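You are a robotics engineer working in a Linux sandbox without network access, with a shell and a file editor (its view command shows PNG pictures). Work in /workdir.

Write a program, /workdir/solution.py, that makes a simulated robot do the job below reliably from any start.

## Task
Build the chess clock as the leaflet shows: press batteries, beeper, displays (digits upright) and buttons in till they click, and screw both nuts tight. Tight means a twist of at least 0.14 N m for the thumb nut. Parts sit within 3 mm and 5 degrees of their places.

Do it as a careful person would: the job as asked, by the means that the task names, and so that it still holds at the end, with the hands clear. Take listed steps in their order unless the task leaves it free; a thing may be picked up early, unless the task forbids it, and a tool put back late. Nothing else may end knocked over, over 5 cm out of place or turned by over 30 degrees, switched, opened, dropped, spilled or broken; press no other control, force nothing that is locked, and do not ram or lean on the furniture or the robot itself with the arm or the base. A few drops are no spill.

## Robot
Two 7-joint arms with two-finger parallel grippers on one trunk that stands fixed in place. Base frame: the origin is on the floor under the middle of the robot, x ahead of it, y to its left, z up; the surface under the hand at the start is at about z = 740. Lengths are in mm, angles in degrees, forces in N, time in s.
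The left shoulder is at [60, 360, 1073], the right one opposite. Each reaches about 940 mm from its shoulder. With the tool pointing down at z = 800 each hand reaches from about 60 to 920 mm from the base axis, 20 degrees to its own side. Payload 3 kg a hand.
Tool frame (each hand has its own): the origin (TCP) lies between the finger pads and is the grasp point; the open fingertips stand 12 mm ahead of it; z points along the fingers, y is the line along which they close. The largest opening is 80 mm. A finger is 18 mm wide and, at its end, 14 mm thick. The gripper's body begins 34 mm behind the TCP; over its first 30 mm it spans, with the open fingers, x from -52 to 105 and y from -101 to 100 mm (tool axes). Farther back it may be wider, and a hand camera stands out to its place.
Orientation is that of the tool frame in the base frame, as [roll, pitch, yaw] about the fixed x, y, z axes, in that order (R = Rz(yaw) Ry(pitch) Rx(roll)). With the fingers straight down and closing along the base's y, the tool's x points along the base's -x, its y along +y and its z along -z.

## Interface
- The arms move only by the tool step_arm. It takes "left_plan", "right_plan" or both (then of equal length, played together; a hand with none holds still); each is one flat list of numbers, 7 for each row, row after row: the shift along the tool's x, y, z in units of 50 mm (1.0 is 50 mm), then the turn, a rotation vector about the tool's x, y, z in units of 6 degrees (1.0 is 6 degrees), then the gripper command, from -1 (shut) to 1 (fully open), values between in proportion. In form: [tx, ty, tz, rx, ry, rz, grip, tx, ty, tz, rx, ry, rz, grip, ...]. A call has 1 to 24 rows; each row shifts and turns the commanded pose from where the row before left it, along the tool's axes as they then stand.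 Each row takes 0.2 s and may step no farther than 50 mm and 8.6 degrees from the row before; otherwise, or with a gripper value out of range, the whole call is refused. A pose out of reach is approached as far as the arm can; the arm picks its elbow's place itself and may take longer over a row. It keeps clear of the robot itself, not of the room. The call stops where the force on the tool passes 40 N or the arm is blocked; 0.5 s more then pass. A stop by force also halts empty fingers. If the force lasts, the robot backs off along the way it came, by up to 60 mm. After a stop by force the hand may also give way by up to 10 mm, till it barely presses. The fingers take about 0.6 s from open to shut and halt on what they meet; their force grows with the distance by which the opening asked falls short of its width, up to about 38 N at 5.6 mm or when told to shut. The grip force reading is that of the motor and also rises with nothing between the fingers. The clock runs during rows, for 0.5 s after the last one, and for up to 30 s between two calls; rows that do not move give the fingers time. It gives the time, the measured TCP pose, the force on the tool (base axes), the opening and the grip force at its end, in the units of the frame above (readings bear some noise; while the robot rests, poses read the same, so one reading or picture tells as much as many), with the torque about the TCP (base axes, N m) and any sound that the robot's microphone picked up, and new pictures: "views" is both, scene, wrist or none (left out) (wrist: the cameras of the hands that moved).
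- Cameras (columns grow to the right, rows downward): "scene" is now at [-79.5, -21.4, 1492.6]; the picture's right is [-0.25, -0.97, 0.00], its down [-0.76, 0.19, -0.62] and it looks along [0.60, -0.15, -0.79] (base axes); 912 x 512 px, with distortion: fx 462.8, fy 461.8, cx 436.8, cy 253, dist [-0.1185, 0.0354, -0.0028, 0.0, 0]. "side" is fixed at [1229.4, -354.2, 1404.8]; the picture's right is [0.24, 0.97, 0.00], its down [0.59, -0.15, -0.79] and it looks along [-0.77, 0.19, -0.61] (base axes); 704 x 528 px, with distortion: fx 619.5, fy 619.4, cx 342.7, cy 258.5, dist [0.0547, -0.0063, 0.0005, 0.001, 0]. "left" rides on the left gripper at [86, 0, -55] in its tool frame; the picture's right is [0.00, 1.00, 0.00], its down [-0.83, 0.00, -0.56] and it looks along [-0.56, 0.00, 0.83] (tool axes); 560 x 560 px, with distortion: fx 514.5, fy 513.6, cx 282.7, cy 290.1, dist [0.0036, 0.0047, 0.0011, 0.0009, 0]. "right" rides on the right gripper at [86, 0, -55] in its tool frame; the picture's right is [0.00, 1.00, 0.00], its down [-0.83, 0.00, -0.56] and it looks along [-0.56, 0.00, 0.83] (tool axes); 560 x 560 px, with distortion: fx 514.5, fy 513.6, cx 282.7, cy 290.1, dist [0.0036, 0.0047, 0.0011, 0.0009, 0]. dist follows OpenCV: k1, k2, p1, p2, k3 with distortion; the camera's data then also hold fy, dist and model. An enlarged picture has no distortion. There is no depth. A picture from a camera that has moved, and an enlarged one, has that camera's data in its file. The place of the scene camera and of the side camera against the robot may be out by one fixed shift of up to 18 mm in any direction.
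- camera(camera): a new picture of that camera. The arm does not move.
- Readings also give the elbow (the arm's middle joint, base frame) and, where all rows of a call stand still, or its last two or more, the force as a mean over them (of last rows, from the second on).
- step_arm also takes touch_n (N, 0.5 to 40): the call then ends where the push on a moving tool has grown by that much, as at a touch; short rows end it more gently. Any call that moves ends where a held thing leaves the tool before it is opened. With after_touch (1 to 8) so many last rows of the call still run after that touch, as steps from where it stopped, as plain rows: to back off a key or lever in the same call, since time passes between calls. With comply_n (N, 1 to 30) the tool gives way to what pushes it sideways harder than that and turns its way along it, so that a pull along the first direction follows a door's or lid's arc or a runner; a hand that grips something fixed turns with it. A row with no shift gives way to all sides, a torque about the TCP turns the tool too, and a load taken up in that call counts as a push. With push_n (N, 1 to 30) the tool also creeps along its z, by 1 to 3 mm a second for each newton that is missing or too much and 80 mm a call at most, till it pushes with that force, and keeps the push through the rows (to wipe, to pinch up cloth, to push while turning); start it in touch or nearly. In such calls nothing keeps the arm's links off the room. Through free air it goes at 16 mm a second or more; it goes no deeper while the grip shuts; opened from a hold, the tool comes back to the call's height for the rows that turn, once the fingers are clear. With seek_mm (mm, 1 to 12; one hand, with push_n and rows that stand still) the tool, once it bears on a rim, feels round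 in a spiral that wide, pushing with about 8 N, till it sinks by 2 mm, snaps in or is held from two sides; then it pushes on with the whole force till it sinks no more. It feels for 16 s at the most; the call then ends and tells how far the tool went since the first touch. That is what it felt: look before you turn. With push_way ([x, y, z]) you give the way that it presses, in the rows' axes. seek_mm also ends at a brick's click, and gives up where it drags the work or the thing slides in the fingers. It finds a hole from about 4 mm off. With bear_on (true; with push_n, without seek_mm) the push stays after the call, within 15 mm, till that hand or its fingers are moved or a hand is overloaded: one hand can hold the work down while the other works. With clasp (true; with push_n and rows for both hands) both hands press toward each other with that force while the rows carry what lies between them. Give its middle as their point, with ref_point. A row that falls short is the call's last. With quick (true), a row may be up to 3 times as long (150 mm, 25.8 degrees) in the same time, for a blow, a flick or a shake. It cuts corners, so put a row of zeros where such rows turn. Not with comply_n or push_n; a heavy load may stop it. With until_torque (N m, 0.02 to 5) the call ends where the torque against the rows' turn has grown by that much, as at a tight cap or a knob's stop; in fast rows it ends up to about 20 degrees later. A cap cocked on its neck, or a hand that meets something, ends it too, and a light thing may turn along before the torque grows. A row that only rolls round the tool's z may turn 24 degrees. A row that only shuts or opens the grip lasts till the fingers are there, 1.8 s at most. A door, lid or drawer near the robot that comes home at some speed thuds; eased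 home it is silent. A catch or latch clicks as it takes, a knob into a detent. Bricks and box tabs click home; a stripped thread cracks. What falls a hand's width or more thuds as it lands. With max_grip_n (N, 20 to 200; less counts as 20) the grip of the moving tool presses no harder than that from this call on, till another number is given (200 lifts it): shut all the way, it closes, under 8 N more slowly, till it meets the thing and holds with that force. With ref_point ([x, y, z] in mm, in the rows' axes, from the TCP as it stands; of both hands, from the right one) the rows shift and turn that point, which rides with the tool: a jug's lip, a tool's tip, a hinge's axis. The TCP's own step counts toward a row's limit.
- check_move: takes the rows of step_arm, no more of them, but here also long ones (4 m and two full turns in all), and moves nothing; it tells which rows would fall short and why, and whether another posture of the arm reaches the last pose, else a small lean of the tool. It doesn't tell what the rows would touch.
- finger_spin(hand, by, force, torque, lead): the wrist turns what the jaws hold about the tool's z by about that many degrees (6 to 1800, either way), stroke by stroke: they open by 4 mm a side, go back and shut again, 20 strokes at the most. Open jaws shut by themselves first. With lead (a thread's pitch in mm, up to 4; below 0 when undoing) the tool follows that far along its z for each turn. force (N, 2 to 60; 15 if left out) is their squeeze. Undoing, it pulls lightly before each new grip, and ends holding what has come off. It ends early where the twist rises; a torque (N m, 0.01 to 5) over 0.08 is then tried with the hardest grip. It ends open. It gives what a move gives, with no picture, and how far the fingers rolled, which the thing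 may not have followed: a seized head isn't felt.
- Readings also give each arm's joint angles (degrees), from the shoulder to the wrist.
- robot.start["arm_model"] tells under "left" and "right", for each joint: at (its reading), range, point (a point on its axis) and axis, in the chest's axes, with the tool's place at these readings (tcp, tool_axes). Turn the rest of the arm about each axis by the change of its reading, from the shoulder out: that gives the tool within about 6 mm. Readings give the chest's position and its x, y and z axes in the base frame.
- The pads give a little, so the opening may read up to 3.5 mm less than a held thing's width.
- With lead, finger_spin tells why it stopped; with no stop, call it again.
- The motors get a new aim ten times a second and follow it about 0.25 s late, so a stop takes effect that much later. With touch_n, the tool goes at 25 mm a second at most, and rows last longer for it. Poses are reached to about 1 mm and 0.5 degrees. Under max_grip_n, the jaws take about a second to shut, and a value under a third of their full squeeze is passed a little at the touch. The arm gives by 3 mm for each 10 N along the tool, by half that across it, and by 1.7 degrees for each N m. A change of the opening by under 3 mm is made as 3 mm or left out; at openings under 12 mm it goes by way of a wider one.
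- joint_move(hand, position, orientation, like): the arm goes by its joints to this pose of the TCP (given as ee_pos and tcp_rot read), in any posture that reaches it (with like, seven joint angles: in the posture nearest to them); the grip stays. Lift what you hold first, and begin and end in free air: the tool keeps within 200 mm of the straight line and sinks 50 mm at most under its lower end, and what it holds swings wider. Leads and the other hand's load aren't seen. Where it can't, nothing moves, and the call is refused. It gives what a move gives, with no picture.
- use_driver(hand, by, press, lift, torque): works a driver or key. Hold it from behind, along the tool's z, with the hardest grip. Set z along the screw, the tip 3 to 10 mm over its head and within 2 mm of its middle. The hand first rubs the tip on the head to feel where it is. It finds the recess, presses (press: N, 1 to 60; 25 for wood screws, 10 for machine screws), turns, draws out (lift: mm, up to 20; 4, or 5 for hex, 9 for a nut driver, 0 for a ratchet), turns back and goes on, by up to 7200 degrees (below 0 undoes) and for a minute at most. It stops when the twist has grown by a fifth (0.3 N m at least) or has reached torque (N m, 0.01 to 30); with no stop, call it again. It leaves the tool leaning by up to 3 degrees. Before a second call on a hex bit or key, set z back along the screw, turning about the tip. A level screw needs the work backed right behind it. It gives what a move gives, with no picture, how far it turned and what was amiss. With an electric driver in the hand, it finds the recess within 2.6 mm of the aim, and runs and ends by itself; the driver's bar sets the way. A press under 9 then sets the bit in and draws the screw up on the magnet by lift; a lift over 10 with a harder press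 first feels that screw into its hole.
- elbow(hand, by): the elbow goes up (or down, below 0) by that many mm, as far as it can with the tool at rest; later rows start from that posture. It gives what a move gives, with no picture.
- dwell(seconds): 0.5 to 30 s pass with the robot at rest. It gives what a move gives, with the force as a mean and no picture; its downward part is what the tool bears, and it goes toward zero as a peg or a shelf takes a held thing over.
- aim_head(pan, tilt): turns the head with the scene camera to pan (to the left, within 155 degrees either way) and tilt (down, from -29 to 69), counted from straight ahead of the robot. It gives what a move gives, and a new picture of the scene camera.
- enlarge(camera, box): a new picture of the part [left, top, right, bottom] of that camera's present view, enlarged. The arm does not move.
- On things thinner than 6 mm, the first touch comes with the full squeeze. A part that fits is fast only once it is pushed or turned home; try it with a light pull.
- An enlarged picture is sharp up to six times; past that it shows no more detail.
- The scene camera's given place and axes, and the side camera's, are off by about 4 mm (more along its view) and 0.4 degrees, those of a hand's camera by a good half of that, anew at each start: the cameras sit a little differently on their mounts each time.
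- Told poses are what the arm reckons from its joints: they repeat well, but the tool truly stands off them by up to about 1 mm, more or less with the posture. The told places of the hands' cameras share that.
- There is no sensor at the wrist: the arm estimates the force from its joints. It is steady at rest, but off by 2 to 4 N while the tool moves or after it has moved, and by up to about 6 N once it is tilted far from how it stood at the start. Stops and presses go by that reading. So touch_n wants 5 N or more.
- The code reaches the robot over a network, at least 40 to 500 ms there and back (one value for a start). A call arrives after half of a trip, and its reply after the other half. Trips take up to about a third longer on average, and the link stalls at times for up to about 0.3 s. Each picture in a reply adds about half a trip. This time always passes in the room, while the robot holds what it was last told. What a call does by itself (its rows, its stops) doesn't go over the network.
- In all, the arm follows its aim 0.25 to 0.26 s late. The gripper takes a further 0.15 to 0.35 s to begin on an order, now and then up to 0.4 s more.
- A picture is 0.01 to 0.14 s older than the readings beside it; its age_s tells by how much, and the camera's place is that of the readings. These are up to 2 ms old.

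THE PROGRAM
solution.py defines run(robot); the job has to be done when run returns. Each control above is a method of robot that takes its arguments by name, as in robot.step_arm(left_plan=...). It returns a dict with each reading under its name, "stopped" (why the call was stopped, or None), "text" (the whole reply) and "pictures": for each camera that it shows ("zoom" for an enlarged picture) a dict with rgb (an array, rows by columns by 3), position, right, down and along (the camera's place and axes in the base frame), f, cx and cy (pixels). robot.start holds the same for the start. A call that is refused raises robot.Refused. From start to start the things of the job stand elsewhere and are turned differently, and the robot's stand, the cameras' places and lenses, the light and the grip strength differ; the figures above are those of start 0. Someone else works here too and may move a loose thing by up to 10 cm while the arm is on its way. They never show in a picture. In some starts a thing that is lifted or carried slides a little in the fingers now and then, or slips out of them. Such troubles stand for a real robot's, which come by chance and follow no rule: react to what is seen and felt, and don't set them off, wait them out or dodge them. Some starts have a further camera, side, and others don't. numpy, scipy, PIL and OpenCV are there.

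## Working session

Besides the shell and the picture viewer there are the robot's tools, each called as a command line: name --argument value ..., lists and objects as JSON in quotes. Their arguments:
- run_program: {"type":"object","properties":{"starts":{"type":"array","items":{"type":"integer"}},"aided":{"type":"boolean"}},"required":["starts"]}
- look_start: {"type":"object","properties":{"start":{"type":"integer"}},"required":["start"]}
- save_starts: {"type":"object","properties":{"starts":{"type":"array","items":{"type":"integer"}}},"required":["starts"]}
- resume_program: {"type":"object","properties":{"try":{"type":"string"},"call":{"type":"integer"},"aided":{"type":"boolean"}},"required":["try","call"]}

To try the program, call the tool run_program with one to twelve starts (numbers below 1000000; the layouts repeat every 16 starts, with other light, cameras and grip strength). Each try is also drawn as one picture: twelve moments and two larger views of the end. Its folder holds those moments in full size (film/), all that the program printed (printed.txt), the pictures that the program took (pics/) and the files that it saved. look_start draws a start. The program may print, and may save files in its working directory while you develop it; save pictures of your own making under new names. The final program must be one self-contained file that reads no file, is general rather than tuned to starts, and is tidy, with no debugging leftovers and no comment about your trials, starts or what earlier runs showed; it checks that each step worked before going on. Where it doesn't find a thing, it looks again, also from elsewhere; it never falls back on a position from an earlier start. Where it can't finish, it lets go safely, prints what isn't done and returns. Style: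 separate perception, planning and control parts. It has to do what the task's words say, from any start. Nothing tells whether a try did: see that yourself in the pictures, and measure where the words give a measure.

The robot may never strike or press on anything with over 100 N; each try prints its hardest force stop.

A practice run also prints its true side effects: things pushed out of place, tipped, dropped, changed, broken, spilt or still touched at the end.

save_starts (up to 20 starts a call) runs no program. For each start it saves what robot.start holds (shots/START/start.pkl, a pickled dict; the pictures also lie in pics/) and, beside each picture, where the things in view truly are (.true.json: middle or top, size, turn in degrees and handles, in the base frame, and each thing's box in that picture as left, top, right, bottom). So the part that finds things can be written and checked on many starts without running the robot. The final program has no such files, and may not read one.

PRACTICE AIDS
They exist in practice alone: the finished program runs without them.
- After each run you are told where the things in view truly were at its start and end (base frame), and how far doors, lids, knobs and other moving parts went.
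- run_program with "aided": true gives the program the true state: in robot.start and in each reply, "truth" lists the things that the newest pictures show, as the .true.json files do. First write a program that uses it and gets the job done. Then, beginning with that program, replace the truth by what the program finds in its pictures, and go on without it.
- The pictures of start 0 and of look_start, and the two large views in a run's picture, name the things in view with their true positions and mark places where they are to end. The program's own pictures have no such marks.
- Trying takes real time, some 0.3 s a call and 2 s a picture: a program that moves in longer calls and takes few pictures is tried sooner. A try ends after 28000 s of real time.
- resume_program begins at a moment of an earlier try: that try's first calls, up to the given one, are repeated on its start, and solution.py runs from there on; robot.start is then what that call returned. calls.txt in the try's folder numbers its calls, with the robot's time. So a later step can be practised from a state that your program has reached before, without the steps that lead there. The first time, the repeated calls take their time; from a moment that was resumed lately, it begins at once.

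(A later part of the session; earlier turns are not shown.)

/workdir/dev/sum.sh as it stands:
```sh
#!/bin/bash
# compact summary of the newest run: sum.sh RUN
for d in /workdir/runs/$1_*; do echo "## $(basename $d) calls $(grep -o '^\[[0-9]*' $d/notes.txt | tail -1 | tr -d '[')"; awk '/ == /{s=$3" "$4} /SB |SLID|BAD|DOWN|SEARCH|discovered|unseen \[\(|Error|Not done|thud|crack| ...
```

run_program --starts '[116,117,118,119,120,121,122,123,124,125,126,127]' --aided true

```text
start 116: the program ran to its end; ended at 819 s after 384 calls; force stops 0; side effects: none; picture: runs/049_start116/film.png
truly, at the start (base frame, mm): clock case middle [610.0, -30.0, 764.0], turned -90.0 degrees; circuit board middle [599.0, 169.0, 763.0], turned -168.0 degrees; rocker bar middle [572.0, -230.0, 760.0], turned -90.0 degrees; clock cover middle [790.0, -337.0, 754.0], turned -30.0 degrees; white plunger middle [481.0, -50.0, 758.0], turned 117.0 degrees; black plunger middle [426.0, -258.0, 758.0], turned -174.0 degrees; battery middle [499.0, 58.0, 747.0], turned -48.0 degrees; battery middle [760.0, 169.0, 747.0], turned 135.0 degrees; beeper middle [516.0, -91.0, 747.0], turned 152.0 degrees; clock display middle [433.0, 202.0, 747.0], turned 110.0 degrees; clock display middle [698.0, 4.0, 747.0], turned 77.0 degrees; push button middle [760.0, -61.0, 746.0], turned -87.0 degrees; push button middle [541.0, -288.0, 754.0], turned -166.0 degrees; push button middle [548.0, -136.0, 746.0], turned -2.0 degrees; push button middle [690.0, -477.0, 746.0], turned -175.0 degrees; thumb nut middle [449.0, -437.0, 747.0], turned 173.0 degrees
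truly, at the end (base frame, mm): clock case middle [608.0, -31.0, 764.0], turned -91.0 degrees; circuit board middle [599.0, 169.0, 763.0], turned -168.0 degrees; rocker bar middle [572.0, -230.0, 760.0], turned -90.0 degrees; clock cover middle [790.0, -337.0, 754.0], turned -30.0 degrees; white plunger middle [481.0, -50.0, 758.0], turned 117.0 degrees; black plunger middle [426.0, -258.0, 758.0], turned -174.0 degrees; battery middle [475.0, 76.0, 747.0], turned 145.0 degrees; battery middle [595.0, 9.0, 755.0], turned 89.0 degrees; beeper middle [516.0, -91.0, 747.0], turned 152.0 degrees; clock display middle [433.0, 202.0, 747.0], turned 110.0 degrees; clock display middle [698.0, 4.0, 747.0], turned 77.0 degrees; push button middle [760.0, -61.0, 746.0], turned -87.0 degrees; push button middle [541.0, -288.0, 754.0], turned -166.0 degrees; push button middle [548.0, -136.0, 746.0], turned -2.0 degrees; push button middle [690.0, -477.0, 746.0], turned -175.0 degrees; thumb nut middle [449.0, -437.0, 747.0], turned 173.0 degrees
Not done: put the right battery in; put the beeper in; put the board in; put the left display in; put the right display in; put the button 1 in; put the button

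start 117: the program ran to its end; ended at 869 s after 416 calls; force stops 0; side effects: clock display on the floor; picture: runs/049_start117/film.png
truly, at the start (base frame, mm): clock case middle [587.0, -93.0, 764.0], turned -87.0 degrees; circuit board middle [750.0, 259.0, 759.0], turned 14.0 degrees; rocker bar middle [572.0, -280.0, 760.0], turned -90.0 degrees; clock cover middle [726.0, -316.0, 754.0], turned -77.0 degrees; white plunger middle [601.0, -447.0, 766.0], turned -140.0 degrees; black plunger middle [651.0, -442.0, 758.0], turned 37.0 degrees; battery middle [465.0, 281.0, 747.0], turned 39.0 degrees; battery middle [554.0, 40.0, 747.0], turned 11.0 degrees; beeper middle [501.0, -156.0, 747.0], turned 67.0 degrees; clock display middle [510.0, 114.0, 751.0], turned -50.0 degrees; clock display middle [608.0, 121.0, 755.0], turned -19.0 degrees; push button middle [630.0, -330.0, 746.0], turned -166.0 degrees; push button middle [713.0, -52.0, 746.0], turned 108.0 degrees; push button middle [690.0, -147.0, 746.0], turned 5.0 degrees; push button middle [560.0, -534.0, 746.0], turned 48.0 degrees; thumb nut middle [444.0, -299.0, 747.0], turned 174.0 degrees
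truly, at the end (base frame, mm): clock case middle [586.0, -93.0, 764.0], turned -87.0 degrees; circuit board middle [573.0, -95.0, 770.0], turned -87.0 degrees; rocker bar middle [572.0, -280.0, 760.0], turned -90.0 degrees; clock cover middle [726.0, -316.0, 754.0], turned -77.0 degrees; white plunger middle [601.0, -447.0, 766.0], turned -140.0 degrees; black plunger middle [651.0, -442.0, 758.0], turned 37.0 degrees; battery middle [570.0, -54.0, 755.0], turned 93.0 degrees; battery middle [575.0, -134.0, 755.0], turned 93.0 degrees; beeper middle [572.0, -94.0, 753.0], turned 130.0 degrees; clock display middle [583.0, -52.0, 773.0], turned -87.0 degrees; clock display middle [182.0, -207.0, 12.0], turned -113.0 degrees; push button middle [630.0, -330.0, 746.0], turned -166.0 degrees; push button middle [713.0, -52.0, 746.0], turned 108.0 degrees; push button middle [690.0, -147.0, 746.0], turned 5.0 degrees; push button middle [560.0, -534.0, 746.0], turned 48.0 degrees; thumb nut middle [444.0, -299.0, 747.0], turned 174.0 degrees
Not done: put the right display in; put the button 1 in; put the button 2 in; put the button 3 in; put the button 4 in; put the rocker bar in; put the cover in;

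start 118: the program ran to its end; ended at 964 s after 339 calls; force stops 0; side effects: none; picture: runs/049_start118/film.png
truly, at the start (base frame, mm): clock case middle [518.0, -144.0, 764.0], turned -76.0 degrees; circuit board middle [703.0, -156.0, 747.0], turned 83.0 degrees; rocker bar middle [539.0, -336.0, 760.0], turned -90.0 degrees; clock cover middle [649.0, -347.0, 754.0], turned -89.0 degrees; white plunger middle [478.0, -450.0, 766.0], turned -143.0 degrees; black plunger middle [500.0, -619.0, 758.0], turned 124.0 degrees; battery middle [665.0, -16.0, 747.0], turned 89.0 degrees; battery middle [402.0, -111.0, 747.0], turned -24.0 degrees; beeper middle [475.0, 115.0, 755.0], turned -39.0 degrees; clock display middle [407.0, -36.0, 747.0], turned 72.0 degrees; clock display middle [650.0, 179.0, 755.0], turned 35.0 degrees; push button middle [740.0, -338.0, 746.0], turned 143.0 degrees; push button middle [625.0, -167.0, 746.0], turned 57.0 degrees; push button middle [415.0, -189.0, 746.0], turned 172.0 degrees; push button middle [639.0, -492.0, 746.0], turned 179.0 degrees; thumb nut middle [501.0, -350.0, 755.0], turned 68.0 degrees
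truly, at the end (base frame, mm): clock case middle [507.0, -148.0, 764.0], turned -79.0 degrees; circuit board middle [703.0, -156.0, 747.0], turned 83.0 degrees; rocker bar middle [539.0, -336.0, 760.0], turned -90.0 degrees; clock cover middle [649.0, -347.0, 754.0], turned -89.0 degrees; white plunger middle [478.0, -450.0, 766.0], turned -143.0 degrees; black plunger middle [500.0, -619.0, 758.0], turned 124.0 degrees; battery middle [535.0, -161.0, 763.0], turned -36.0 degrees; battery middle [485.0, -111.0, 755.0], turned -79.0 degrees; beeper middle [475.0, 115.0, 755.0], turned -39.0 degrees; clock display middle [407.0, -36.0, 747.0], turned 72.0 degrees; clock display middle [650.0, 179.0, 755.0], turned 35.0 degrees; push button middle [740.0, -338.0, 746.0], turned 143.0 degrees; push button middle [625.0, -167.0, 746.0], turned 57.0 degrees; push button middle [415.0, -189.0, 746.0], turned 172.0 degrees; push button middle [639.0, -492.0, 746.0], turned 179.0 degrees; thumb nut middle [501.0, -350.0, 755.0], turned 68.0 degrees
Not done: put the right battery in; put the beeper in; put the board in; put the left display in; put the right display in; put the button 1 in; put the button

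start 119: the program ran to its end; ended at 2634 s after 1405 calls; force stops 0; side effects: none; picture: runs/049_start119/film.png
truly, at the start (base frame, mm): clock case middle [725.0, 7.0, 764.0], turned -90.0 degrees; circuit board middle [738.0, 198.0, 763.0], turned -67.0 degrees; rocker bar middle [672.0, -180.0, 760.0], turned -90.0 degrees; clock cover middle [877.0, -284.0, 754.0], turned -22.0 degrees; white plunger middle [813.0, -111.0, 758.0], turned 172.0 degrees; black plunger middle [857.0, -135.0, 758.0], turned 147.0 degrees; battery middle [586.0, 404.0, 747.0], turned -18.0 degrees; battery middle [594.0, 242.0, 755.0], turned 49.0 degrees; beeper middle [630.0, -11.0, 747.0], turned -134.0 degrees; clock display middle [839.0, 238.0, 747.0], turned -75.0 degrees; clock display middle [534.0, 194.0, 747.0], turned -105.0 degrees; push button middle [825.0, -49.0, 746.0], turned 12.0 degrees; push button middle [616.0, -61.0, 746.0], turned -1.0 degrees; push button middle [574.0, 5.0, 746.0], turned -136.0 degrees; push button middle [622.0, 31.0, 746.0], turned 13.0 degrees; thumb nut middle [628.0, -312.0, 755.0], turned -54.0 degrees
truly, at the end (base frame, mm): clock case middle [641.0, 10.0, 764.0], turned -91.0 degrees; circuit board middle [628.0, 11.0, 770.0], turned -91.0 degrees; rocker bar middle [676.0, 10.0, 770.0], turned -91.0 degrees; clock cover middle [642.0, 11.0, 780.0], turned -91.0 degrees; white plunger middle [813.0, -111.0, 758.0], turned 172.0 degrees; black plunger middle [857.0, -135.0, 758.0], turned 147.0 degrees; battery middle [628.0, 51.0, 755.0], turned -91.0 degrees; battery middle [627.0, -29.0, 755.0], turned 89.0 degrees; beeper middle [627.0, 11.0, 753.0], turned 179.0 degrees; clock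 display middle [639.0, -31.0, 773.0], turned -91.0 degrees; clock display middle [641.0, 52.0, 773.0], turned -91.0 degrees; push button middle [609.0, -28.0, 777.0], turned -78.0 degrees; push button middle [610.0, -2.0, 777.0], turned -26.0 degrees; push button middle [611.0, 50.0, 777.0], turned 9.0 degrees; push button middle [610.0, 24.0, 777.0], turned -2.0 degrees; thumb nut middle [633.0, -15.0, 790.0], turned -57.0 degrees
Not done: put the right nut in; tighten the right nut; put the white plunger in; put the black plunger in.

start 120: the program ran to its end; ended at 2653 s after 1322 calls; force stops 0; side effects: none; picture: runs/049_start120/film.png
truly, at the start (base frame, mm): clock case middle [801.0, 42.0, 764.0], turned -89.0 degrees; circuit board middle [609.0, 403.0, 757.0], turned 166.0 degrees; rocker bar middle [682.0, -83.0, 760.0], turned -91.0 degrees; clock cover middle [818.0, -204.0, 754.0], turned -110.0 degrees; white plunger middle [628.0, -159.0, 766.0], turned 104.0 degrees; black plunger middle [658.0, 151.0, 758.0], turned -2.0 degrees; battery middle [869.0, 219.0, 747.0], turned -107.0 degrees; battery middle [524.0, 189.0, 747.0], turned 102.0 degrees; beeper middle [711.0, 118.0, 747.0], turned -83.0 degrees; clock display middle [577.0, 43.0, 747.0], turned 19.0 degrees; clock display middle [588.0, 237.0, 754.0], turned -131.0 degrees; push button middle [650.0, -18.0, 754.0], turned -142.0 degrees; push button middle [677.0, 45.0, 746.0], turned -42.0 degrees; push button middle [683.0, -356.0, 746.0], turned -103.0 degrees; push button middle [653.0, -266.0, 754.0], turned 164.0 degrees; thumb nut middle [623.0, -317.0, 747.0], turned 123.0 degrees
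truly, at the end (base frame, mm): clock case middle [571.0, 87.0, 764.0], turned -88.0 degrees; circuit board middle [557.0, 86.0, 770.0], turned -88.0 degrees; rocker bar middle [605.0, 88.0, 770.0], turned 93.0 degrees; clock cover middle [571.0, 88.0, 780.0], turned -88.0 degrees; white plunger middle [603.0, 138.0, 794.0], turned 137.0 degrees; black plunger middle [608.0, 40.0, 793.0], turned 11.0 degrees; battery middle [559.0, 46.0, 755.0], turned 92.0 degrees; battery middle [556.0, 126.0, 755.0], turned -88.0 degrees; beeper middle [557.0, 86.0, 753.0], turned -111.0 degrees; clock display middle [571.0, 44.0, 773.0], turned -88.0 degrees; clock display middle [568.0, 128.0, 773.0], turned -88.0 degrees; push button middle [539.0, 98.0, 777.0], turned -95.0 degrees; push button middle [538.0, 124.0, 777.0], turned 177.0 degrees; push button middle [540.0, 72.0, 777.0], turned -95.0 degrees; push button middle [541.0, 46.0, 777.0], turned 9.0 degrees; thumb nut middle [542.0, 13.0, 788.0], turned 129.0 degrees
The chess clock is built.

start 121: the program ran to its end; ended at 744 s after 318 calls; force stops 0; side effects: none; picture: runs/049_start121/film.png
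truly, at the start (base frame, mm): clock case middle [646.0, -56.0, 764.0], turned 89.0 degrees; circuit board middle [749.0, 128.0, 759.0], turned -23.0 degrees; rocker bar middle [642.0, -261.0, 760.0], turned -90.0 degrees; clock cover middle [750.0, -310.0, 754.0], turned -90.0 degrees; white plunger middle [569.0, -382.0, 766.0], turned -79.0 degrees; black plunger middle [615.0, -516.0, 758.0], turned 81.0 degrees; battery middle [496.0, 169.0, 747.0], turned 101.0 degrees; battery middle [755.0, -137.0, 747.0], turned 99.0 degrees; beeper middle [501.0, -44.0, 747.0], turned -109.0 degrees; clock display middle [519.0, 284.0, 747.0], turned -88.0 degrees; clock display middle [589.0, 141.0, 755.0], turned -18.0 degrees; push button middle [899.0, -318.0, 746.0], turned -73.0 degrees; push button middle [668.0, -510.0, 746.0], turned 61.0 degrees; push button middle [842.0, -156.0, 746.0], turned -16.0 degrees; push button middle [711.0, -184.0, 746.0], turned 79.0 degrees; thumb nut middle [516.0, -452.0, 750.0], turned 103.0 degrees
truly, at the end (base frame, mm): clock case middle [646.0, -56.0, 764.0], turned 89.0 degrees; circuit board middle [749.0, 128.0, 759.0], turned -23.0 degrees; rocker bar middle [642.0, -261.0, 760.0], turned -90.0 degrees; clock cover middle [750.0, -310.0, 754.0], turned -90.0 degrees; white plunger middle [569.0, -382.0, 766.0], turned -79.0 degrees; black plunger middle [615.0, -516.0, 758.0], turned 81.0 degrees; battery middle [660.0, -96.0, 755.0], turned 89.0 degrees; battery middle [684.0, -20.0, 753.0], turned 90.0 degrees; beeper middle [501.0, -44.0, 747.0], turned -109.0 degrees; clock display middle [519.0, 284.0, 747.0], turned -88.0 degrees; clock display middle [589.0, 141.0, 755.0], turned -18.0 degrees; push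 button middle [899.0, -318.0, 746.0], turned -73.0 degrees; push button middle [668.0, -510.0, 746.0], turned 61.0 degrees; push button middle [842.0, -156.0, 746.0], turned -16.0 degrees; push button middle [711.0, -184.0, 746.0], turned 79.0 degrees; thumb nut middle [516.0, -452.0, 750.0], turned 103.0 degrees
Not done: put the right battery in; put the beeper in; put the board in; put the left display in; put the right display in; put the button 1 in; put the button

start 122: the program ran to its end; ended at 1244 s after 711 calls; force stops 1, the hardest at 40 N; side effects: none; picture: runs/049_start122/film.png
truly, at the start (base frame, mm): clock case middle [660.0, -30.0, 764.0], turned -90.0 degrees; circuit board middle [789.0, 167.0, 752.0], turned 78.0 degrees; rocker bar middle [609.0, -219.0, 760.0], turned -91.0 degrees; clock cover middle [802.0, -305.0, 754.0], turned -106.0 degrees; white plunger middle [569.0, -235.0, 766.0], turned -15.0 degrees; black plunger middle [618.0, -482.0, 758.0], turned -115.0 degrees; battery middle [613.0, 137.0, 754.0], turned -96.0 degrees; battery middle [653.0, 143.0, 755.0], turned 76.0 degrees; beeper middle [756.0, 344.0, 755.0], turned 22.0 degrees; clock display middle [509.0, 187.0, 747.0], turned -106.0 degrees; clock display middle [761.0, -64.0, 747.0], turned 167.0 degrees; push button middle [573.0, 97.0, 746.0], turned -101.0 degrees; push button middle [628.0, -324.0, 754.0], turned 89.0 degrees; push button middle [737.0, -168.0, 746.0], turned -58.0 degrees; push button middle [699.0, -149.0, 746.0], turned 120.0 degrees; thumb nut middle [561.0, -96.0, 747.0], turned -134.0 degrees
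truly, at the end (base frame, mm): clock case middle [652.0, -24.0, 764.0], turned -86.0 degrees; circuit board middle [637.0, -24.0, 770.0], turned -86.0 degrees; rocker bar middle [609.0, -219.0, 760.0], turned -91.0 degrees; clock cover middle [802.0, -305.0, 754.0], turned -106.0 degrees; white plunger middle [569.0, -235.0, 766.0], turned -15.0 degrees; black plunger middle [618.0, -482.0, 758.0], turned -115.0 degrees; battery middle [641.0, -65.0, 755.0], turned -86.0 degrees; battery middle [635.0, 15.0, 755.0], turned 94.0 degrees; beeper middle [638.0, -25.0, 753.0], turned -26.0 degrees; clock display middle [646.0, 18.0, 773.0], turned -86.0 degrees; clock display middle [652.0, -66.0, 773.0], turned -86.0 degrees; push button middle [616.0, 13.0, 777.0], turned 3.0 degrees; push button middle [595.0, -79.0, 747.0], turned 17.0 degrees; push button middle [678.0, 7.0, 752.0], turned -101.0 degrees; push button middle [618.0, -13.0, 777.0], turned -130.0 degrees; thumb nut middle [561.0, -96.0, 747.0], turned -134.0 degrees
Not done: put the button 3 in; put the button 4 in; put the rocker bar in; put the cover in; put the left nut in; tighten the left nut; put the right nut in; ti

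start 123: the program ran to its end; ended at 704 s after 343 calls; force stops 0; side effects: clock display on the floor; picture: runs/049_start123/film.png
truly, at the start (base frame, mm): clock case middle [553.0, -17.0, 764.0], turned 177.0 degrees; circuit board middle [728.0, 108.0, 747.0], turned -110.0 degrees; rocker bar middle [572.0, -180.0, 760.0], turned -90.0 degrees; clock cover middle [705.0, -201.0, 754.0], turned -95.0 degrees; white plunger middle [651.0, -331.0, 758.0], turned 138.0 degrees; black plunger middle [802.0, -254.0, 758.0], turned 166.0 degrees; battery middle [617.0, 401.0, 755.0], turned -25.0 degrees; battery middle [528.0, 307.0, 755.0], turned -14.0 degrees; beeper middle [597.0, 102.0, 747.0], turned -93.0 degrees; clock display middle [753.0, 279.0, 751.0], turned 139.0 degrees; clock display middle [519.0, 171.0, 752.0], turned -124.0 degrees; push button middle [529.0, 104.0, 746.0], turned -177.0 degrees; push button middle [440.0, -223.0, 746.0], turned 153.0 degrees; push button middle [533.0, -438.0, 746.0], turned 171.0 degrees; push button middle [436.0, -160.0, 746.0], turned -89.0 degrees; thumb nut middle [622.0, -334.0, 750.0], turned -91.0 degrees
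truly, at the end (base frame, mm): clock case middle [553.0, -17.0, 764.0], turned 177.0 degrees; circuit board middle [553.0, -3.0, 770.0], turned 177.0 degrees; rocker bar middle [572.0, -180.0, 760.0], turned -90.0 degrees; clock cover middle [705.0, -201.0, 754.0], turned -95.0 degrees; white plunger middle [651.0, -331.0, 758.0], turned 138.0 degrees; black plunger middle [802.0, -254.0, 758.0], turned 166.0 degrees; battery middle [514.0, -1.0, 755.0], turned -3.0 degrees; battery middle [594.0, -6.0, 755.0], turned -3.0 degrees; beeper middle [554.0, -3.0, 753.0], turned -20.0 degrees; clock display middle [595.0, -17.0, 773.0], turned 177.0 degrees; clock display middle [269.0, 70.0, 7.0], turned 75.0 degrees; push button middle [529.0, 104.0, 746.0], turned -177.0 degrees; push button middle [440.0, -223.0, 746.0], turned 153.0 degrees; push button middle [533.0, -438.0, 746.0], turned 171.0 degrees; push button middle [436.0, -160.0, 746.0], turned -89.0 degrees; thumb nut middle [622.0, -334.0, 750.0], turned -91.0 degrees
Not done: put the right display in; put the button 1 in; put the button 2 in; put the button 3 in; put the button 4 in; put the rocker bar in; put the cover in;

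start 124: the program ran to its end; ended at 1048 s after 629 calls; force stops 0; side effects: none; picture: runs/049_start124/film.png
truly, at the start (base frame, mm): clock case middle [656.0, 73.0, 764.0], turned 1.0 degrees; circuit board middle [759.0, 212.0, 759.0], turned -141.0 degrees; rocker bar middle [622.0, -180.0, 760.0], turned -90.0 degrees; clock cover middle [774.0, -167.0, 754.0], turned -172.0 degrees; white plunger middle [734.0, -281.0, 758.0], turned 66.0 degrees; black plunger middle [552.0, -52.0, 758.0], turned -75.0 degrees; battery middle [494.0, 320.0, 747.0], turned 157.0 degrees; battery middle [697.0, -47.0, 747.0], turned -12.0 degrees; beeper middle [515.0, 97.0, 747.0], turned -55.0 degrees; clock display middle [502.0, 183.0, 747.0], turned 122.0 degrees; clock display middle [645.0, 402.0, 747.0], turned -94.0 degrees; push button middle [814.0, 73.0, 746.0], turned 152.0 degrees; push button middle [763.0, -25.0, 746.0], turned 102.0 degrees; push button middle [532.0, -175.0, 754.0], turned -97.0 degrees; push button middle [633.0, -466.0, 746.0], turned -150.0 degrees; thumb nut middle [526.0, -434.0, 747.0], turned 122.0 degrees
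truly, at the end (base frame, mm): clock case middle [656.0, 73.0, 764.0], turned 1.0 degrees; circuit board middle [656.0, 58.0, 770.0], turned 1.0 degrees; rocker bar middle [622.0, -180.0, 760.0], turned -90.0 degrees; clock cover middle [774.0, -167.0, 754.0], turned -172.0 degrees; white plunger middle [734.0, -281.0, 758.0], turned 66.0 degrees; black plunger middle [552.0, -52.0, 758.0], turned -75.0 degrees; battery middle [616.0, 58.0, 755.0], turned -180.0 degrees; battery middle [696.0, 59.0, 755.0], turned 1.0 degrees; beeper middle [656.0, 59.0, 753.0], turned 21.0 degrees; clock display middle [519.0, 70.0, 747.0], turned -90.0 degrees; clock display middle [614.0, 70.0, 773.0], turned 1.0 degrees; push button middle [814.0, 73.0, 746.0], turned 152.0 degrees; push button middle [763.0, -25.0, 746.0], turned 102.0 degrees; push button middle [532.0, -175.0, 754.0], turned -97.0 degrees; push button middle [633.0, -466.0, 746.0], turned -150.0 degrees; thumb nut middle [526.0, -434.0, 747.0], turned 122.0 degrees
Not done: put the left display in; put the right display in; put the button 1 in; put the button 2 in; put the button 3 in; put the button 4 in; put the rocker

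start 125: the program ran to its end; ended at 2645 s after 1288 calls; force stops 0; side effects: none; picture: runs/049_start125/film.png
truly, at the start (base frame, mm): clock case middle [633.0, 39.0, 764.0], turned -91.0 degrees; circuit board middle [671.0, 226.0, 762.0], turned 85.0 degrees; rocker bar middle [566.0, -158.0, 760.0], turned -88.0 degrees; clock cover middle [704.0, -198.0, 754.0], turned -97.0 degrees; white plunger middle [787.0, -369.0, 758.0], turned 93.0 degrees; black plunger middle [560.0, -394.0, 758.0], turned 17.0 degrees; battery middle [516.0, 447.0, 747.0], turned 17.0 degrees; battery middle [491.0, 196.0, 755.0], turned 161.0 degrees; beeper middle [435.0, 227.0, 747.0], turned 69.0 degrees; clock display middle [521.0, 64.0, 747.0], turned 103.0 degrees; clock display middle [460.0, 106.0, 747.0], turned -90.0 degrees; push button middle [754.0, 77.0, 746.0], turned -82.0 degrees; push button middle [468.0, 17.0, 746.0], turned -54.0 degrees; push button middle [591.0, -249.0, 754.0], turned -102.0 degrees; push button middle [528.0, -124.0, 754.0], turned -60.0 degrees; thumb nut middle [425.0, -372.0, 747.0], turned -2.0 degrees
truly, at the end (base frame, mm): clock case middle [625.0, 44.0, 764.0], turned -92.0 degrees; circuit board middle [610.0, 44.0, 770.0], turned -92.0 degrees; rocker bar middle [658.0, 42.0, 770.0], turned -92.0 degrees; clock cover middle [625.0, 43.0, 780.0], turned -92.0 degrees; white plunger middle [660.0, 92.0, 794.0], turned 141.0 degrees; black plunger middle [657.0, -9.0, 793.0], turned 10.0 degrees; battery middle [612.0, 84.0, 755.0], turned -92.0 degrees; battery middle [610.0, 4.0, 755.0], turned 88.0 degrees; beeper middle [611.0, 44.0, 753.0], turned 52.0 degrees; clock display middle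 [621.0, 2.0, 773.0], turned -92.0 degrees; clock display middle [624.0, 86.0, 773.0], turned -92.0 degrees; push button middle [592.0, 32.0, 777.0], turned 146.0 degrees; push button middle [594.0, 84.0, 777.0], turned -2.0 degrees; push button middle [591.0, 6.0, 777.0], turned -93.0 degrees; push button middle [593.0, 58.0, 777.0], turned 45.0 degrees; thumb nut middle [591.0, -28.0, 788.0], turned 2.0 degrees
The chess clock is built.

start 126: the program ran to its end; ended at 2902 s after 1414 calls; force stops 0; side effects: none; picture: runs/049_start126/film.png
truly, at the start (base frame, mm): clock case middle [635.0, 65.0, 764.0], turned 11.0 degrees; circuit board middle [778.0, 283.0, 752.0], turned -90.0 degrees; rocker bar middle [622.0, -180.0, 760.0], turned -90.0 degrees; clock cover middle [850.0, -320.0, 754.0], turned -26.0 degrees; white plunger middle [522.0, -186.0, 766.0], turned -169.0 degrees; black plunger middle [523.0, -350.0, 766.0], turned 7.0 degrees; battery middle [497.0, 176.0, 747.0], turned -136.0 degrees; battery middle [609.0, 395.0, 755.0], turned 170.0 degrees; beeper middle [563.0, -51.0, 747.0], turned -42.0 degrees; clock display middle [498.0, 258.0, 747.0], turned -130.0 degrees; clock display middle [600.0, 222.0, 755.0], turned -6.0 degrees; push button middle [783.0, -88.0, 746.0], turned 10.0 degrees; push button middle [513.0, -17.0, 746.0], turned -111.0 degrees; push button middle [517.0, -64.0, 746.0], turned 178.0 degrees; push button middle [537.0, -112.0, 754.0], turned -69.0 degrees; thumb nut middle [775.0, -196.0, 747.0], turned -120.0 degrees
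truly, at the end (base frame, mm): clock case middle [627.0, 63.0, 764.0], turned 5.0 degrees; circuit board middle [628.0, 49.0, 770.0], turned 5.0 degrees; rocker bar middle [624.0, 97.0, 770.0], turned -176.0 degrees; clock cover middle [627.0, 63.0, 780.0], turned 5.0 degrees; white plunger middle [575.0, 94.0, 794.0], turned -152.0 degrees; black plunger middle [675.0, 102.0, 793.0], turned 43.0 degrees; battery middle [588.0, 46.0, 755.0], turned 4.0 degrees; battery middle [668.0, 52.0, 755.0], turned 4.0 degrees; beeper middle [628.0, 49.0, 753.0], turned -100.0 degrees; clock display middle [585.0, 57.0, 773.0], turned 5.0 degrees; clock display middle [669.0, 64.0, 773.0], turned 5.0 degrees; push button middle [616.0, 30.0, 777.0], turned -42.0 degrees; push button middle [590.0, 28.0, 777.0], turned 105.0 degrees; push button middle [668.0, 34.0, 777.0], turned -169.0 degrees; push button middle [642.0, 32.0, 777.0], turned -129.0 degrees; thumb nut middle [556.0, 25.0, 788.0], turned -166.0 degrees
The chess clock is built.

start 127: the program ran to its end; ended at 1760 s after 880 calls; force stops 0; side effects: none; picture: runs/049_start127/film.png
truly, at the start (base frame, mm): clock case middle [671.0, 12.0, 764.0], turned -178.0 degrees; circuit board middle [719.0, 171.0, 759.0], turned -59.0 degrees; rocker bar middle [586.0, -163.0, 760.0], turned -91.0 degrees; clock cover middle [724.0, -242.0, 754.0], turned -90.0 degrees; white plunger middle [458.0, -210.0, 758.0], turned 103.0 degrees; black plunger middle [563.0, -431.0, 758.0], turned -92.0 degrees; battery middle [454.0, 116.0, 747.0], turned -116.0 degrees; battery middle [526.0, 38.0, 747.0], turned -136.0 degrees; beeper middle [559.0, 329.0, 755.0], turned 164.0 degrees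; clock display middle [522.0, 249.0, 755.0], turned -91.0 degrees; clock display middle [581.0, 414.0, 747.0], turned -19.0 degrees; push button middle [462.0, 242.0, 746.0], turned -125.0 degrees; push button middle [553.0, -111.0, 754.0], turned -19.0 degrees; push button middle [736.0, -399.0, 746.0], turned -2.0 degrees; push button middle [450.0, -36.0, 746.0], turned 74.0 degrees; thumb nut middle [662.0, -119.0, 747.0], turned 177.0 degrees
truly, at the end (base frame, mm): clock case middle [670.0, 10.0, 764.0], turned -178.0 degrees; circuit board middle [670.0, 23.0, 770.0], turned -178.0 degrees; rocker bar middle [586.0, -163.0, 760.0], turned -91.0 degrees; clock cover middle [724.0, -242.0, 754.0], turned -90.0 degrees; white plunger middle [458.0, -210.0, 758.0], turned 103.0 degrees; black plunger middle [563.0, -431.0, 758.0], turned -92.0 degrees; battery middle [630.0, 23.0, 755.0], turned 2.0 degrees; battery middle [710.0, 25.0, 755.0], turned 2.0 degrees; beeper middle [670.0, 24.0, 753.0], turned -165.0 degrees; clock display middle [712.0, 13.0, 773.0], turned -178.0 degrees; clock display middle [628.0, 10.0, 773.0], turned -178.0 degrees; push button middle [708.0, 43.0, 777.0], turned 94.0 degrees; push button middle [682.0, 42.0, 777.0], turned 154.0 degrees; push button middle [656.0, 41.0, 777.0], turned -107.0 degrees; push button middle [601.0, -30.0, 753.0], turned -85.0 degrees; thumb nut middle [662.0, -119.0, 747.0], turned 177.0 degrees
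Not done: put the button 4 in; put the rocker bar in; put the cover in; put the left nut in; tighten the left nut; put the right nut in; tighten the right nut;
```

```bash
cd /workdir; dev/sum.sh 049 | head -150; wc -l src/*
```

```text
## 049_start116 calls 382
  right battery: [109]  SB the right arm was stopped: forced drop: the held thing left the tool
  right battery: [143]  SB the right arm was stopped: forced drop: the held thing left the tool
  right battery: [166]  SB there is no room for the fingers round the battery
  right battery: [194]  SB the right arm fell short of its aim
  right battery: [222]  SB there is no room for the fingers round the battery
  right battery: [252]  SB there is no room for the fingers round the battery
  right battery: [280]  SB there is no room for the fingers round the battery
  right battery: [308]  SB there is no room for the fingers round the battery
  right battery: [348]  SB the right arm was stopped: forced drop: the held thing left the tool
  right battery: [382]  SB the fingers closed to 0.0 mm on the battery
  right battery: Not done: put the right battery in; put the beeper in; put the board in; put the left display in; put the right display in; put the button 1 in; put t
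## 049_start117 calls 416
  right battery: [102]  SB the right arm was stopped: forced drop: the held thing left the tool
  right battery: [137]  SB the right arm was stopped: forced drop: the held thing left the tool
  left display: [280]  SB the left arm was stopped: forced drop: the held thing left the tool
  right display: [340]    ! step_arm thud, thud, thud 
  right display: [340]  SB the right arm was stopped: forced drop: the held thing left the tool
  right display: [352]  SB the display is out of reach
  right display: [360]  SB the display is out of reach
  right display: [368]  SB the display is out of reach
  right display: [376]  SB the display is out of reach
  right display: [384]  SB the display is out of reach
  right display: [392]  SB the display is out of reach
  right display: [400]  SB the display is out of reach
  right display: [408]  SB the display is out of reach
  right display: [416]  SB the display is out of reach
  right display: Not done: put the right display in; put the button 1 in; put the button 2 in; put the button 3 in; put the button 4 in; put the rocker bar in; put the
## 049_start118 calls 337
  left battery: [72]  SB the right arm was stopped: forced drop: the held thing left the tool
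  right battery: [130]  SB the right arm was stopped: forced drop: the held thing left the tool
  right battery: [149]  SB there is no room for the fingers round the battery
  right battery: [170]  SB there is no room for the fingers round the battery
  right battery: [192]  SB there is no room for the fingers round the battery
  right battery: [214]  SB there is no room for the fingers round the battery
  right battery: [224]  SEARCH battery
  right battery: [227]  discovered battery [544.3, -157.8, 755.7] 90
  right battery: [240]  SB there is no room for the fingers round the battery
  right battery: [262]  SB there is no room for the fingers round the battery
  right battery: [283]  SB there is no room for the fingers round the battery
  right battery: [293]  SEARCH battery
  right battery: [296]  discovered battery [541.5, -159.4, 756.0] 91
  right battery: [311]  SB there is no room for the fingers round the battery
  right battery: [322]  SEARCH battery
  right battery: [325]  discovered battery [540.8, -161.2, 746.8] 79
  right battery: [337]  SB there is no room for the fingers round the battery
  right battery: Not done: put the right battery in; put the beeper in; put the board in; put the left display in; put the right display in; put the button 1 in; put t
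## 049_start119 calls 1403
  : [50]  DOWN button left at [530.  270.  746.5], turned 90.0, tilted 90.0
  : [71]  SB the right arm was stopped: stopped in row 7 (right hand): the held thing left the tool; the commanded pose is now the measured one
  : [104]  DOWN button right at [ 760.  -120.   746.5], turned -90.0, tilted 90.0
  : [129]  DOWN beeper left at [530. 340. 740.], turned 90.0, tilted 0.0
  : [152]  DOWN case left at [640.  10. 740.], turned -89.9, tilted 0.0
  left battery: [199]  SB the left arm was stopped: forced drop: the held thing left the tool
  left battery: [230]  SB the left arm was stopped: forced drop: the held thing left the tool
  left battery: [266]  SB the left arm was stopped: forced drop: the held thing left the tool
  right battery: [328]  held battery [2.1, -0.1, -2.4, -0.0, 1.1, -0.1] sup0.84 SLID
  left display: [424]  SB the left arm was stopped: forced drop: the held thing left the tool
  button 4: [721]  DOWN button left at [540. -50. 740.], turned -90.0, tilted 0.0
  button 4: [743]  SB the right arm was stopped: forced drop: the held thing left the tool
  button 4: [753]  survey unseen [('button', 1)]
  button 4: [753]  SEARCH button
  button 4: [759]  discovered button [609.5, -26.1, 775.7] 19
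  rocker bar: [818]  held rocker bar [2.7, 0.4, -2.5, 0.0, -0.3, 0.5] sup0.93 SLID
  rocker bar: [818]  SB the rocker bar cannot be put in as it is held
  rocker bar: [827]  DOWN rocker bar right at [540.   0. 745.], turned 90.0, tilted 0.0
  right nut: [1014]  SB the right arm was stopped: stopped in row 8 (right hand): the held thing left the tool; the commanded pose is now the measured one
  right nut: [1041]  SB the right arm was stopped: forced drop: the held thing left the tool
  right nut: [1051]  survey unseen [('nut', 1)]
  right nut: [1051]  SEARCH nut
  right nut: [1086]  SB no nut is to be seen
  right nut: [1096]  survey unseen [('nut', 1)]
  right nut: [1096]  SEARCH nut
  right nut: [1131]  SB no nut is to be seen
  right nut: [1141]  survey unseen [('nut', 1)]
  right nut: [1141]  SEARCH nut
  right nut: [1176]  SB no nut is to be seen
  right nut: [1186]  survey unseen [('nut', 1)]
  right nut: [1186]  SEARCH nut
  right nut: [1221]  SB no nut is to be seen
  right nut: [1231]  survey unseen [('nut', 1)]
  right nut: [1231]  SEARCH nut
  right nut: [1268]  SB no nut is to be seen
  right nut: [1278]  survey unseen [('nut', 1)]
  right nut: [1278]  SEARCH nut
  right nut: [1313]  SB no nut is to be seen
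  right nut: [1323]  survey unseen [('nut', 1)]
  right nut: [1323]  SEARCH nut
  right nut: [1358]  SB no nut is to be seen
  right nut: [1368]  survey unseen [('nut', 1)]
  right nut: [1368]  SEARCH nut
  right nut: [1403]  SB no nut is to be seen
  right nut: Not done: put the right nut in; tighten the right nut; put the white plunger in; put the black plunger in.
## 049_start120 calls 1320
  : [44]  DOWN display left at [540. 300. 740.], turned 90.0, tilted 0.0
  : [68]  DOWN battery left at [540.  520.  747.2], turned -90.0, tilted 90.0
  : [93]  DOWN button right at [ 540.  -320.   746.5], turned -90.0, tilted 90.0
  : [118]  DOWN black plunger left at [530. -60. 740.], turned 90.0, tilted 0.0
  : [141]  DOWN case left at [570.  90. 740.], turned -88.9, tilted 0.0
  right battery: [230]  DOWN battery left at [770.  140.  747.2], turned -90.0, tilted 90.0
  right battery: [247]  SB the left arm was stopped: stopped in row 16 (left hand): the held thing left the tool; the commanded pose is now the measured one
  right battery: [259]  survey unseen [('button', 1)]
  board : [337]  SB the left arm was stopped: stopped in row 4 (left hand): the held thing left the tool; the commanded pose is now the measured one
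  board : [347]  survey unseen [('button', 1)]
  left display: [412]  SB the left arm was stopped: forced drop: the held thing left the tool
  left display: [441]  held display [2.4, -0.2, -0.7, 0.1, 2.3, -0.3] sup0.79 SLID
  button 1: [523]  SB the right arm was stopped: forced drop: the held thing left the tool
  button 1: [533]  survey unseen [('button', 1)]
  button 1: [536]  discovered button [665.1, -60.3, 754.5] 90
  button 2: [612]  held button [1.0, -0.2, -2.4, -0.0, -0.2, 0.0] sup0.79 SLID
  button 3: [662]  SB the right arm was stopped: forced drop: the held thing left the tool
  button 3: [690]  SB the right arm was stopped: forced drop: the held thing left the tool
  button 3: [709]  SB there is no room for the fingers round the button
  button 3: [726]  SB there is no room for the fingers round the button
  button 3: [765]  held rocker bar [1.2, -0.1, -4.4, 0.0, -1.5, 0.0] sup0.85 SLID
  button 3: [770]  DOWN rocker bar left at [670.  90. 745.], turned -90.0, tilted 0.0
  button 3: [770]  SB there is no room for the fingers round the button
  button 3: [782]  survey unseen [('rocker bar', 1)]
  button 3: [806]  DOWN button left at [670.   30.  746.5], turned 90.0, tilted 90.0
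  button 3: [812]  discovered rocker bar [670.3, 89.9, 744.8] 0
  button 4: [879]  SB the left arm was stopped: forced drop: the held thing left the tool
  button 4: [891]  survey unseen [('rocker bar', 1)]
  button 4: [894]  discovered rocker bar [668.5, 86.9, 746.1] 5
  black plunger: [1250]  SB the left arm was stopped: forced drop: the held thing left the tool
## 049_start121 calls 316
  right battery: [106]  SB the right arm was stopped: forced drop: the held thing left the tool
  right battery: [123]  SB there is no room for the fingers round the battery
  right battery: [145]  SB there is no room for the fingers round the battery
  right battery: [155]  SEARCH battery
  right battery: [158]  discovered battery [682.5, -14.3, 752.7] 89
  right battery: [172]  SB there is no room for the fingers round the battery
  right battery: [182]  SEARCH battery
  right battery: [185]  discovered battery [682.9, -13.5, 749.8] 88
  right battery: [197]  SB there is no room for the fingers round the battery
  right battery: [207]  SEARCH battery
  right battery: [210]  discovered battery [683.0, -13.9, 749.8] 89
  right battery: [224]  SB there is no room for the fingers round the battery
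  right battery: [234]  SEARCH battery
  right battery: [237]  discovered battery [682.5, -14.3, 752.7] 89
  right battery: [251]  SB there is no room for the fingers round the battery
  right battery: [261]  SEARCH battery
  right battery: [264]  discovered battery [682.5, -20.6, 752.6] 89
  right battery: [276]  SB there is no room for the fingers round the battery
  right battery: [286]  SEARCH battery
  right battery: [289]  discovered battery [682.7, -20.8, 753.0] 89
  right battery: [289]  SB there is no room to look at the battery
  right battery: [299]  SEARCH battery
  right battery: [302]  discovered battery [682.6, -20.7, 752.4] 89
  right battery: [316]  SB there is no room for the fingers round the battery
  right battery: Not done: put the right battery in; put the beeper in; put the board in; put the left display in; put the right display in; put the button 1 in; put t
    17 src/00_head.py
   112 src/10_geometry.py
   188 src/20_shape.py
   193 src/25_parts.py
    61 src/26_kinds.py
    35 src/27_slots.py
    83 src/28_palette.py
   252 src/30_view.py
   174 src/32_search.py
    39 src/34_calibrate.py
   295 src/36_world.py
    98 src/50_kin.py
   106 src/52_grasps.py
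   339 src/54_planner.py
   228 src/60_control.py
   165 src/62_inspector.py
   134 src/64_handler.py
   123 src/66_fitter.py
   125 src/70_job.py
  2767 total
```

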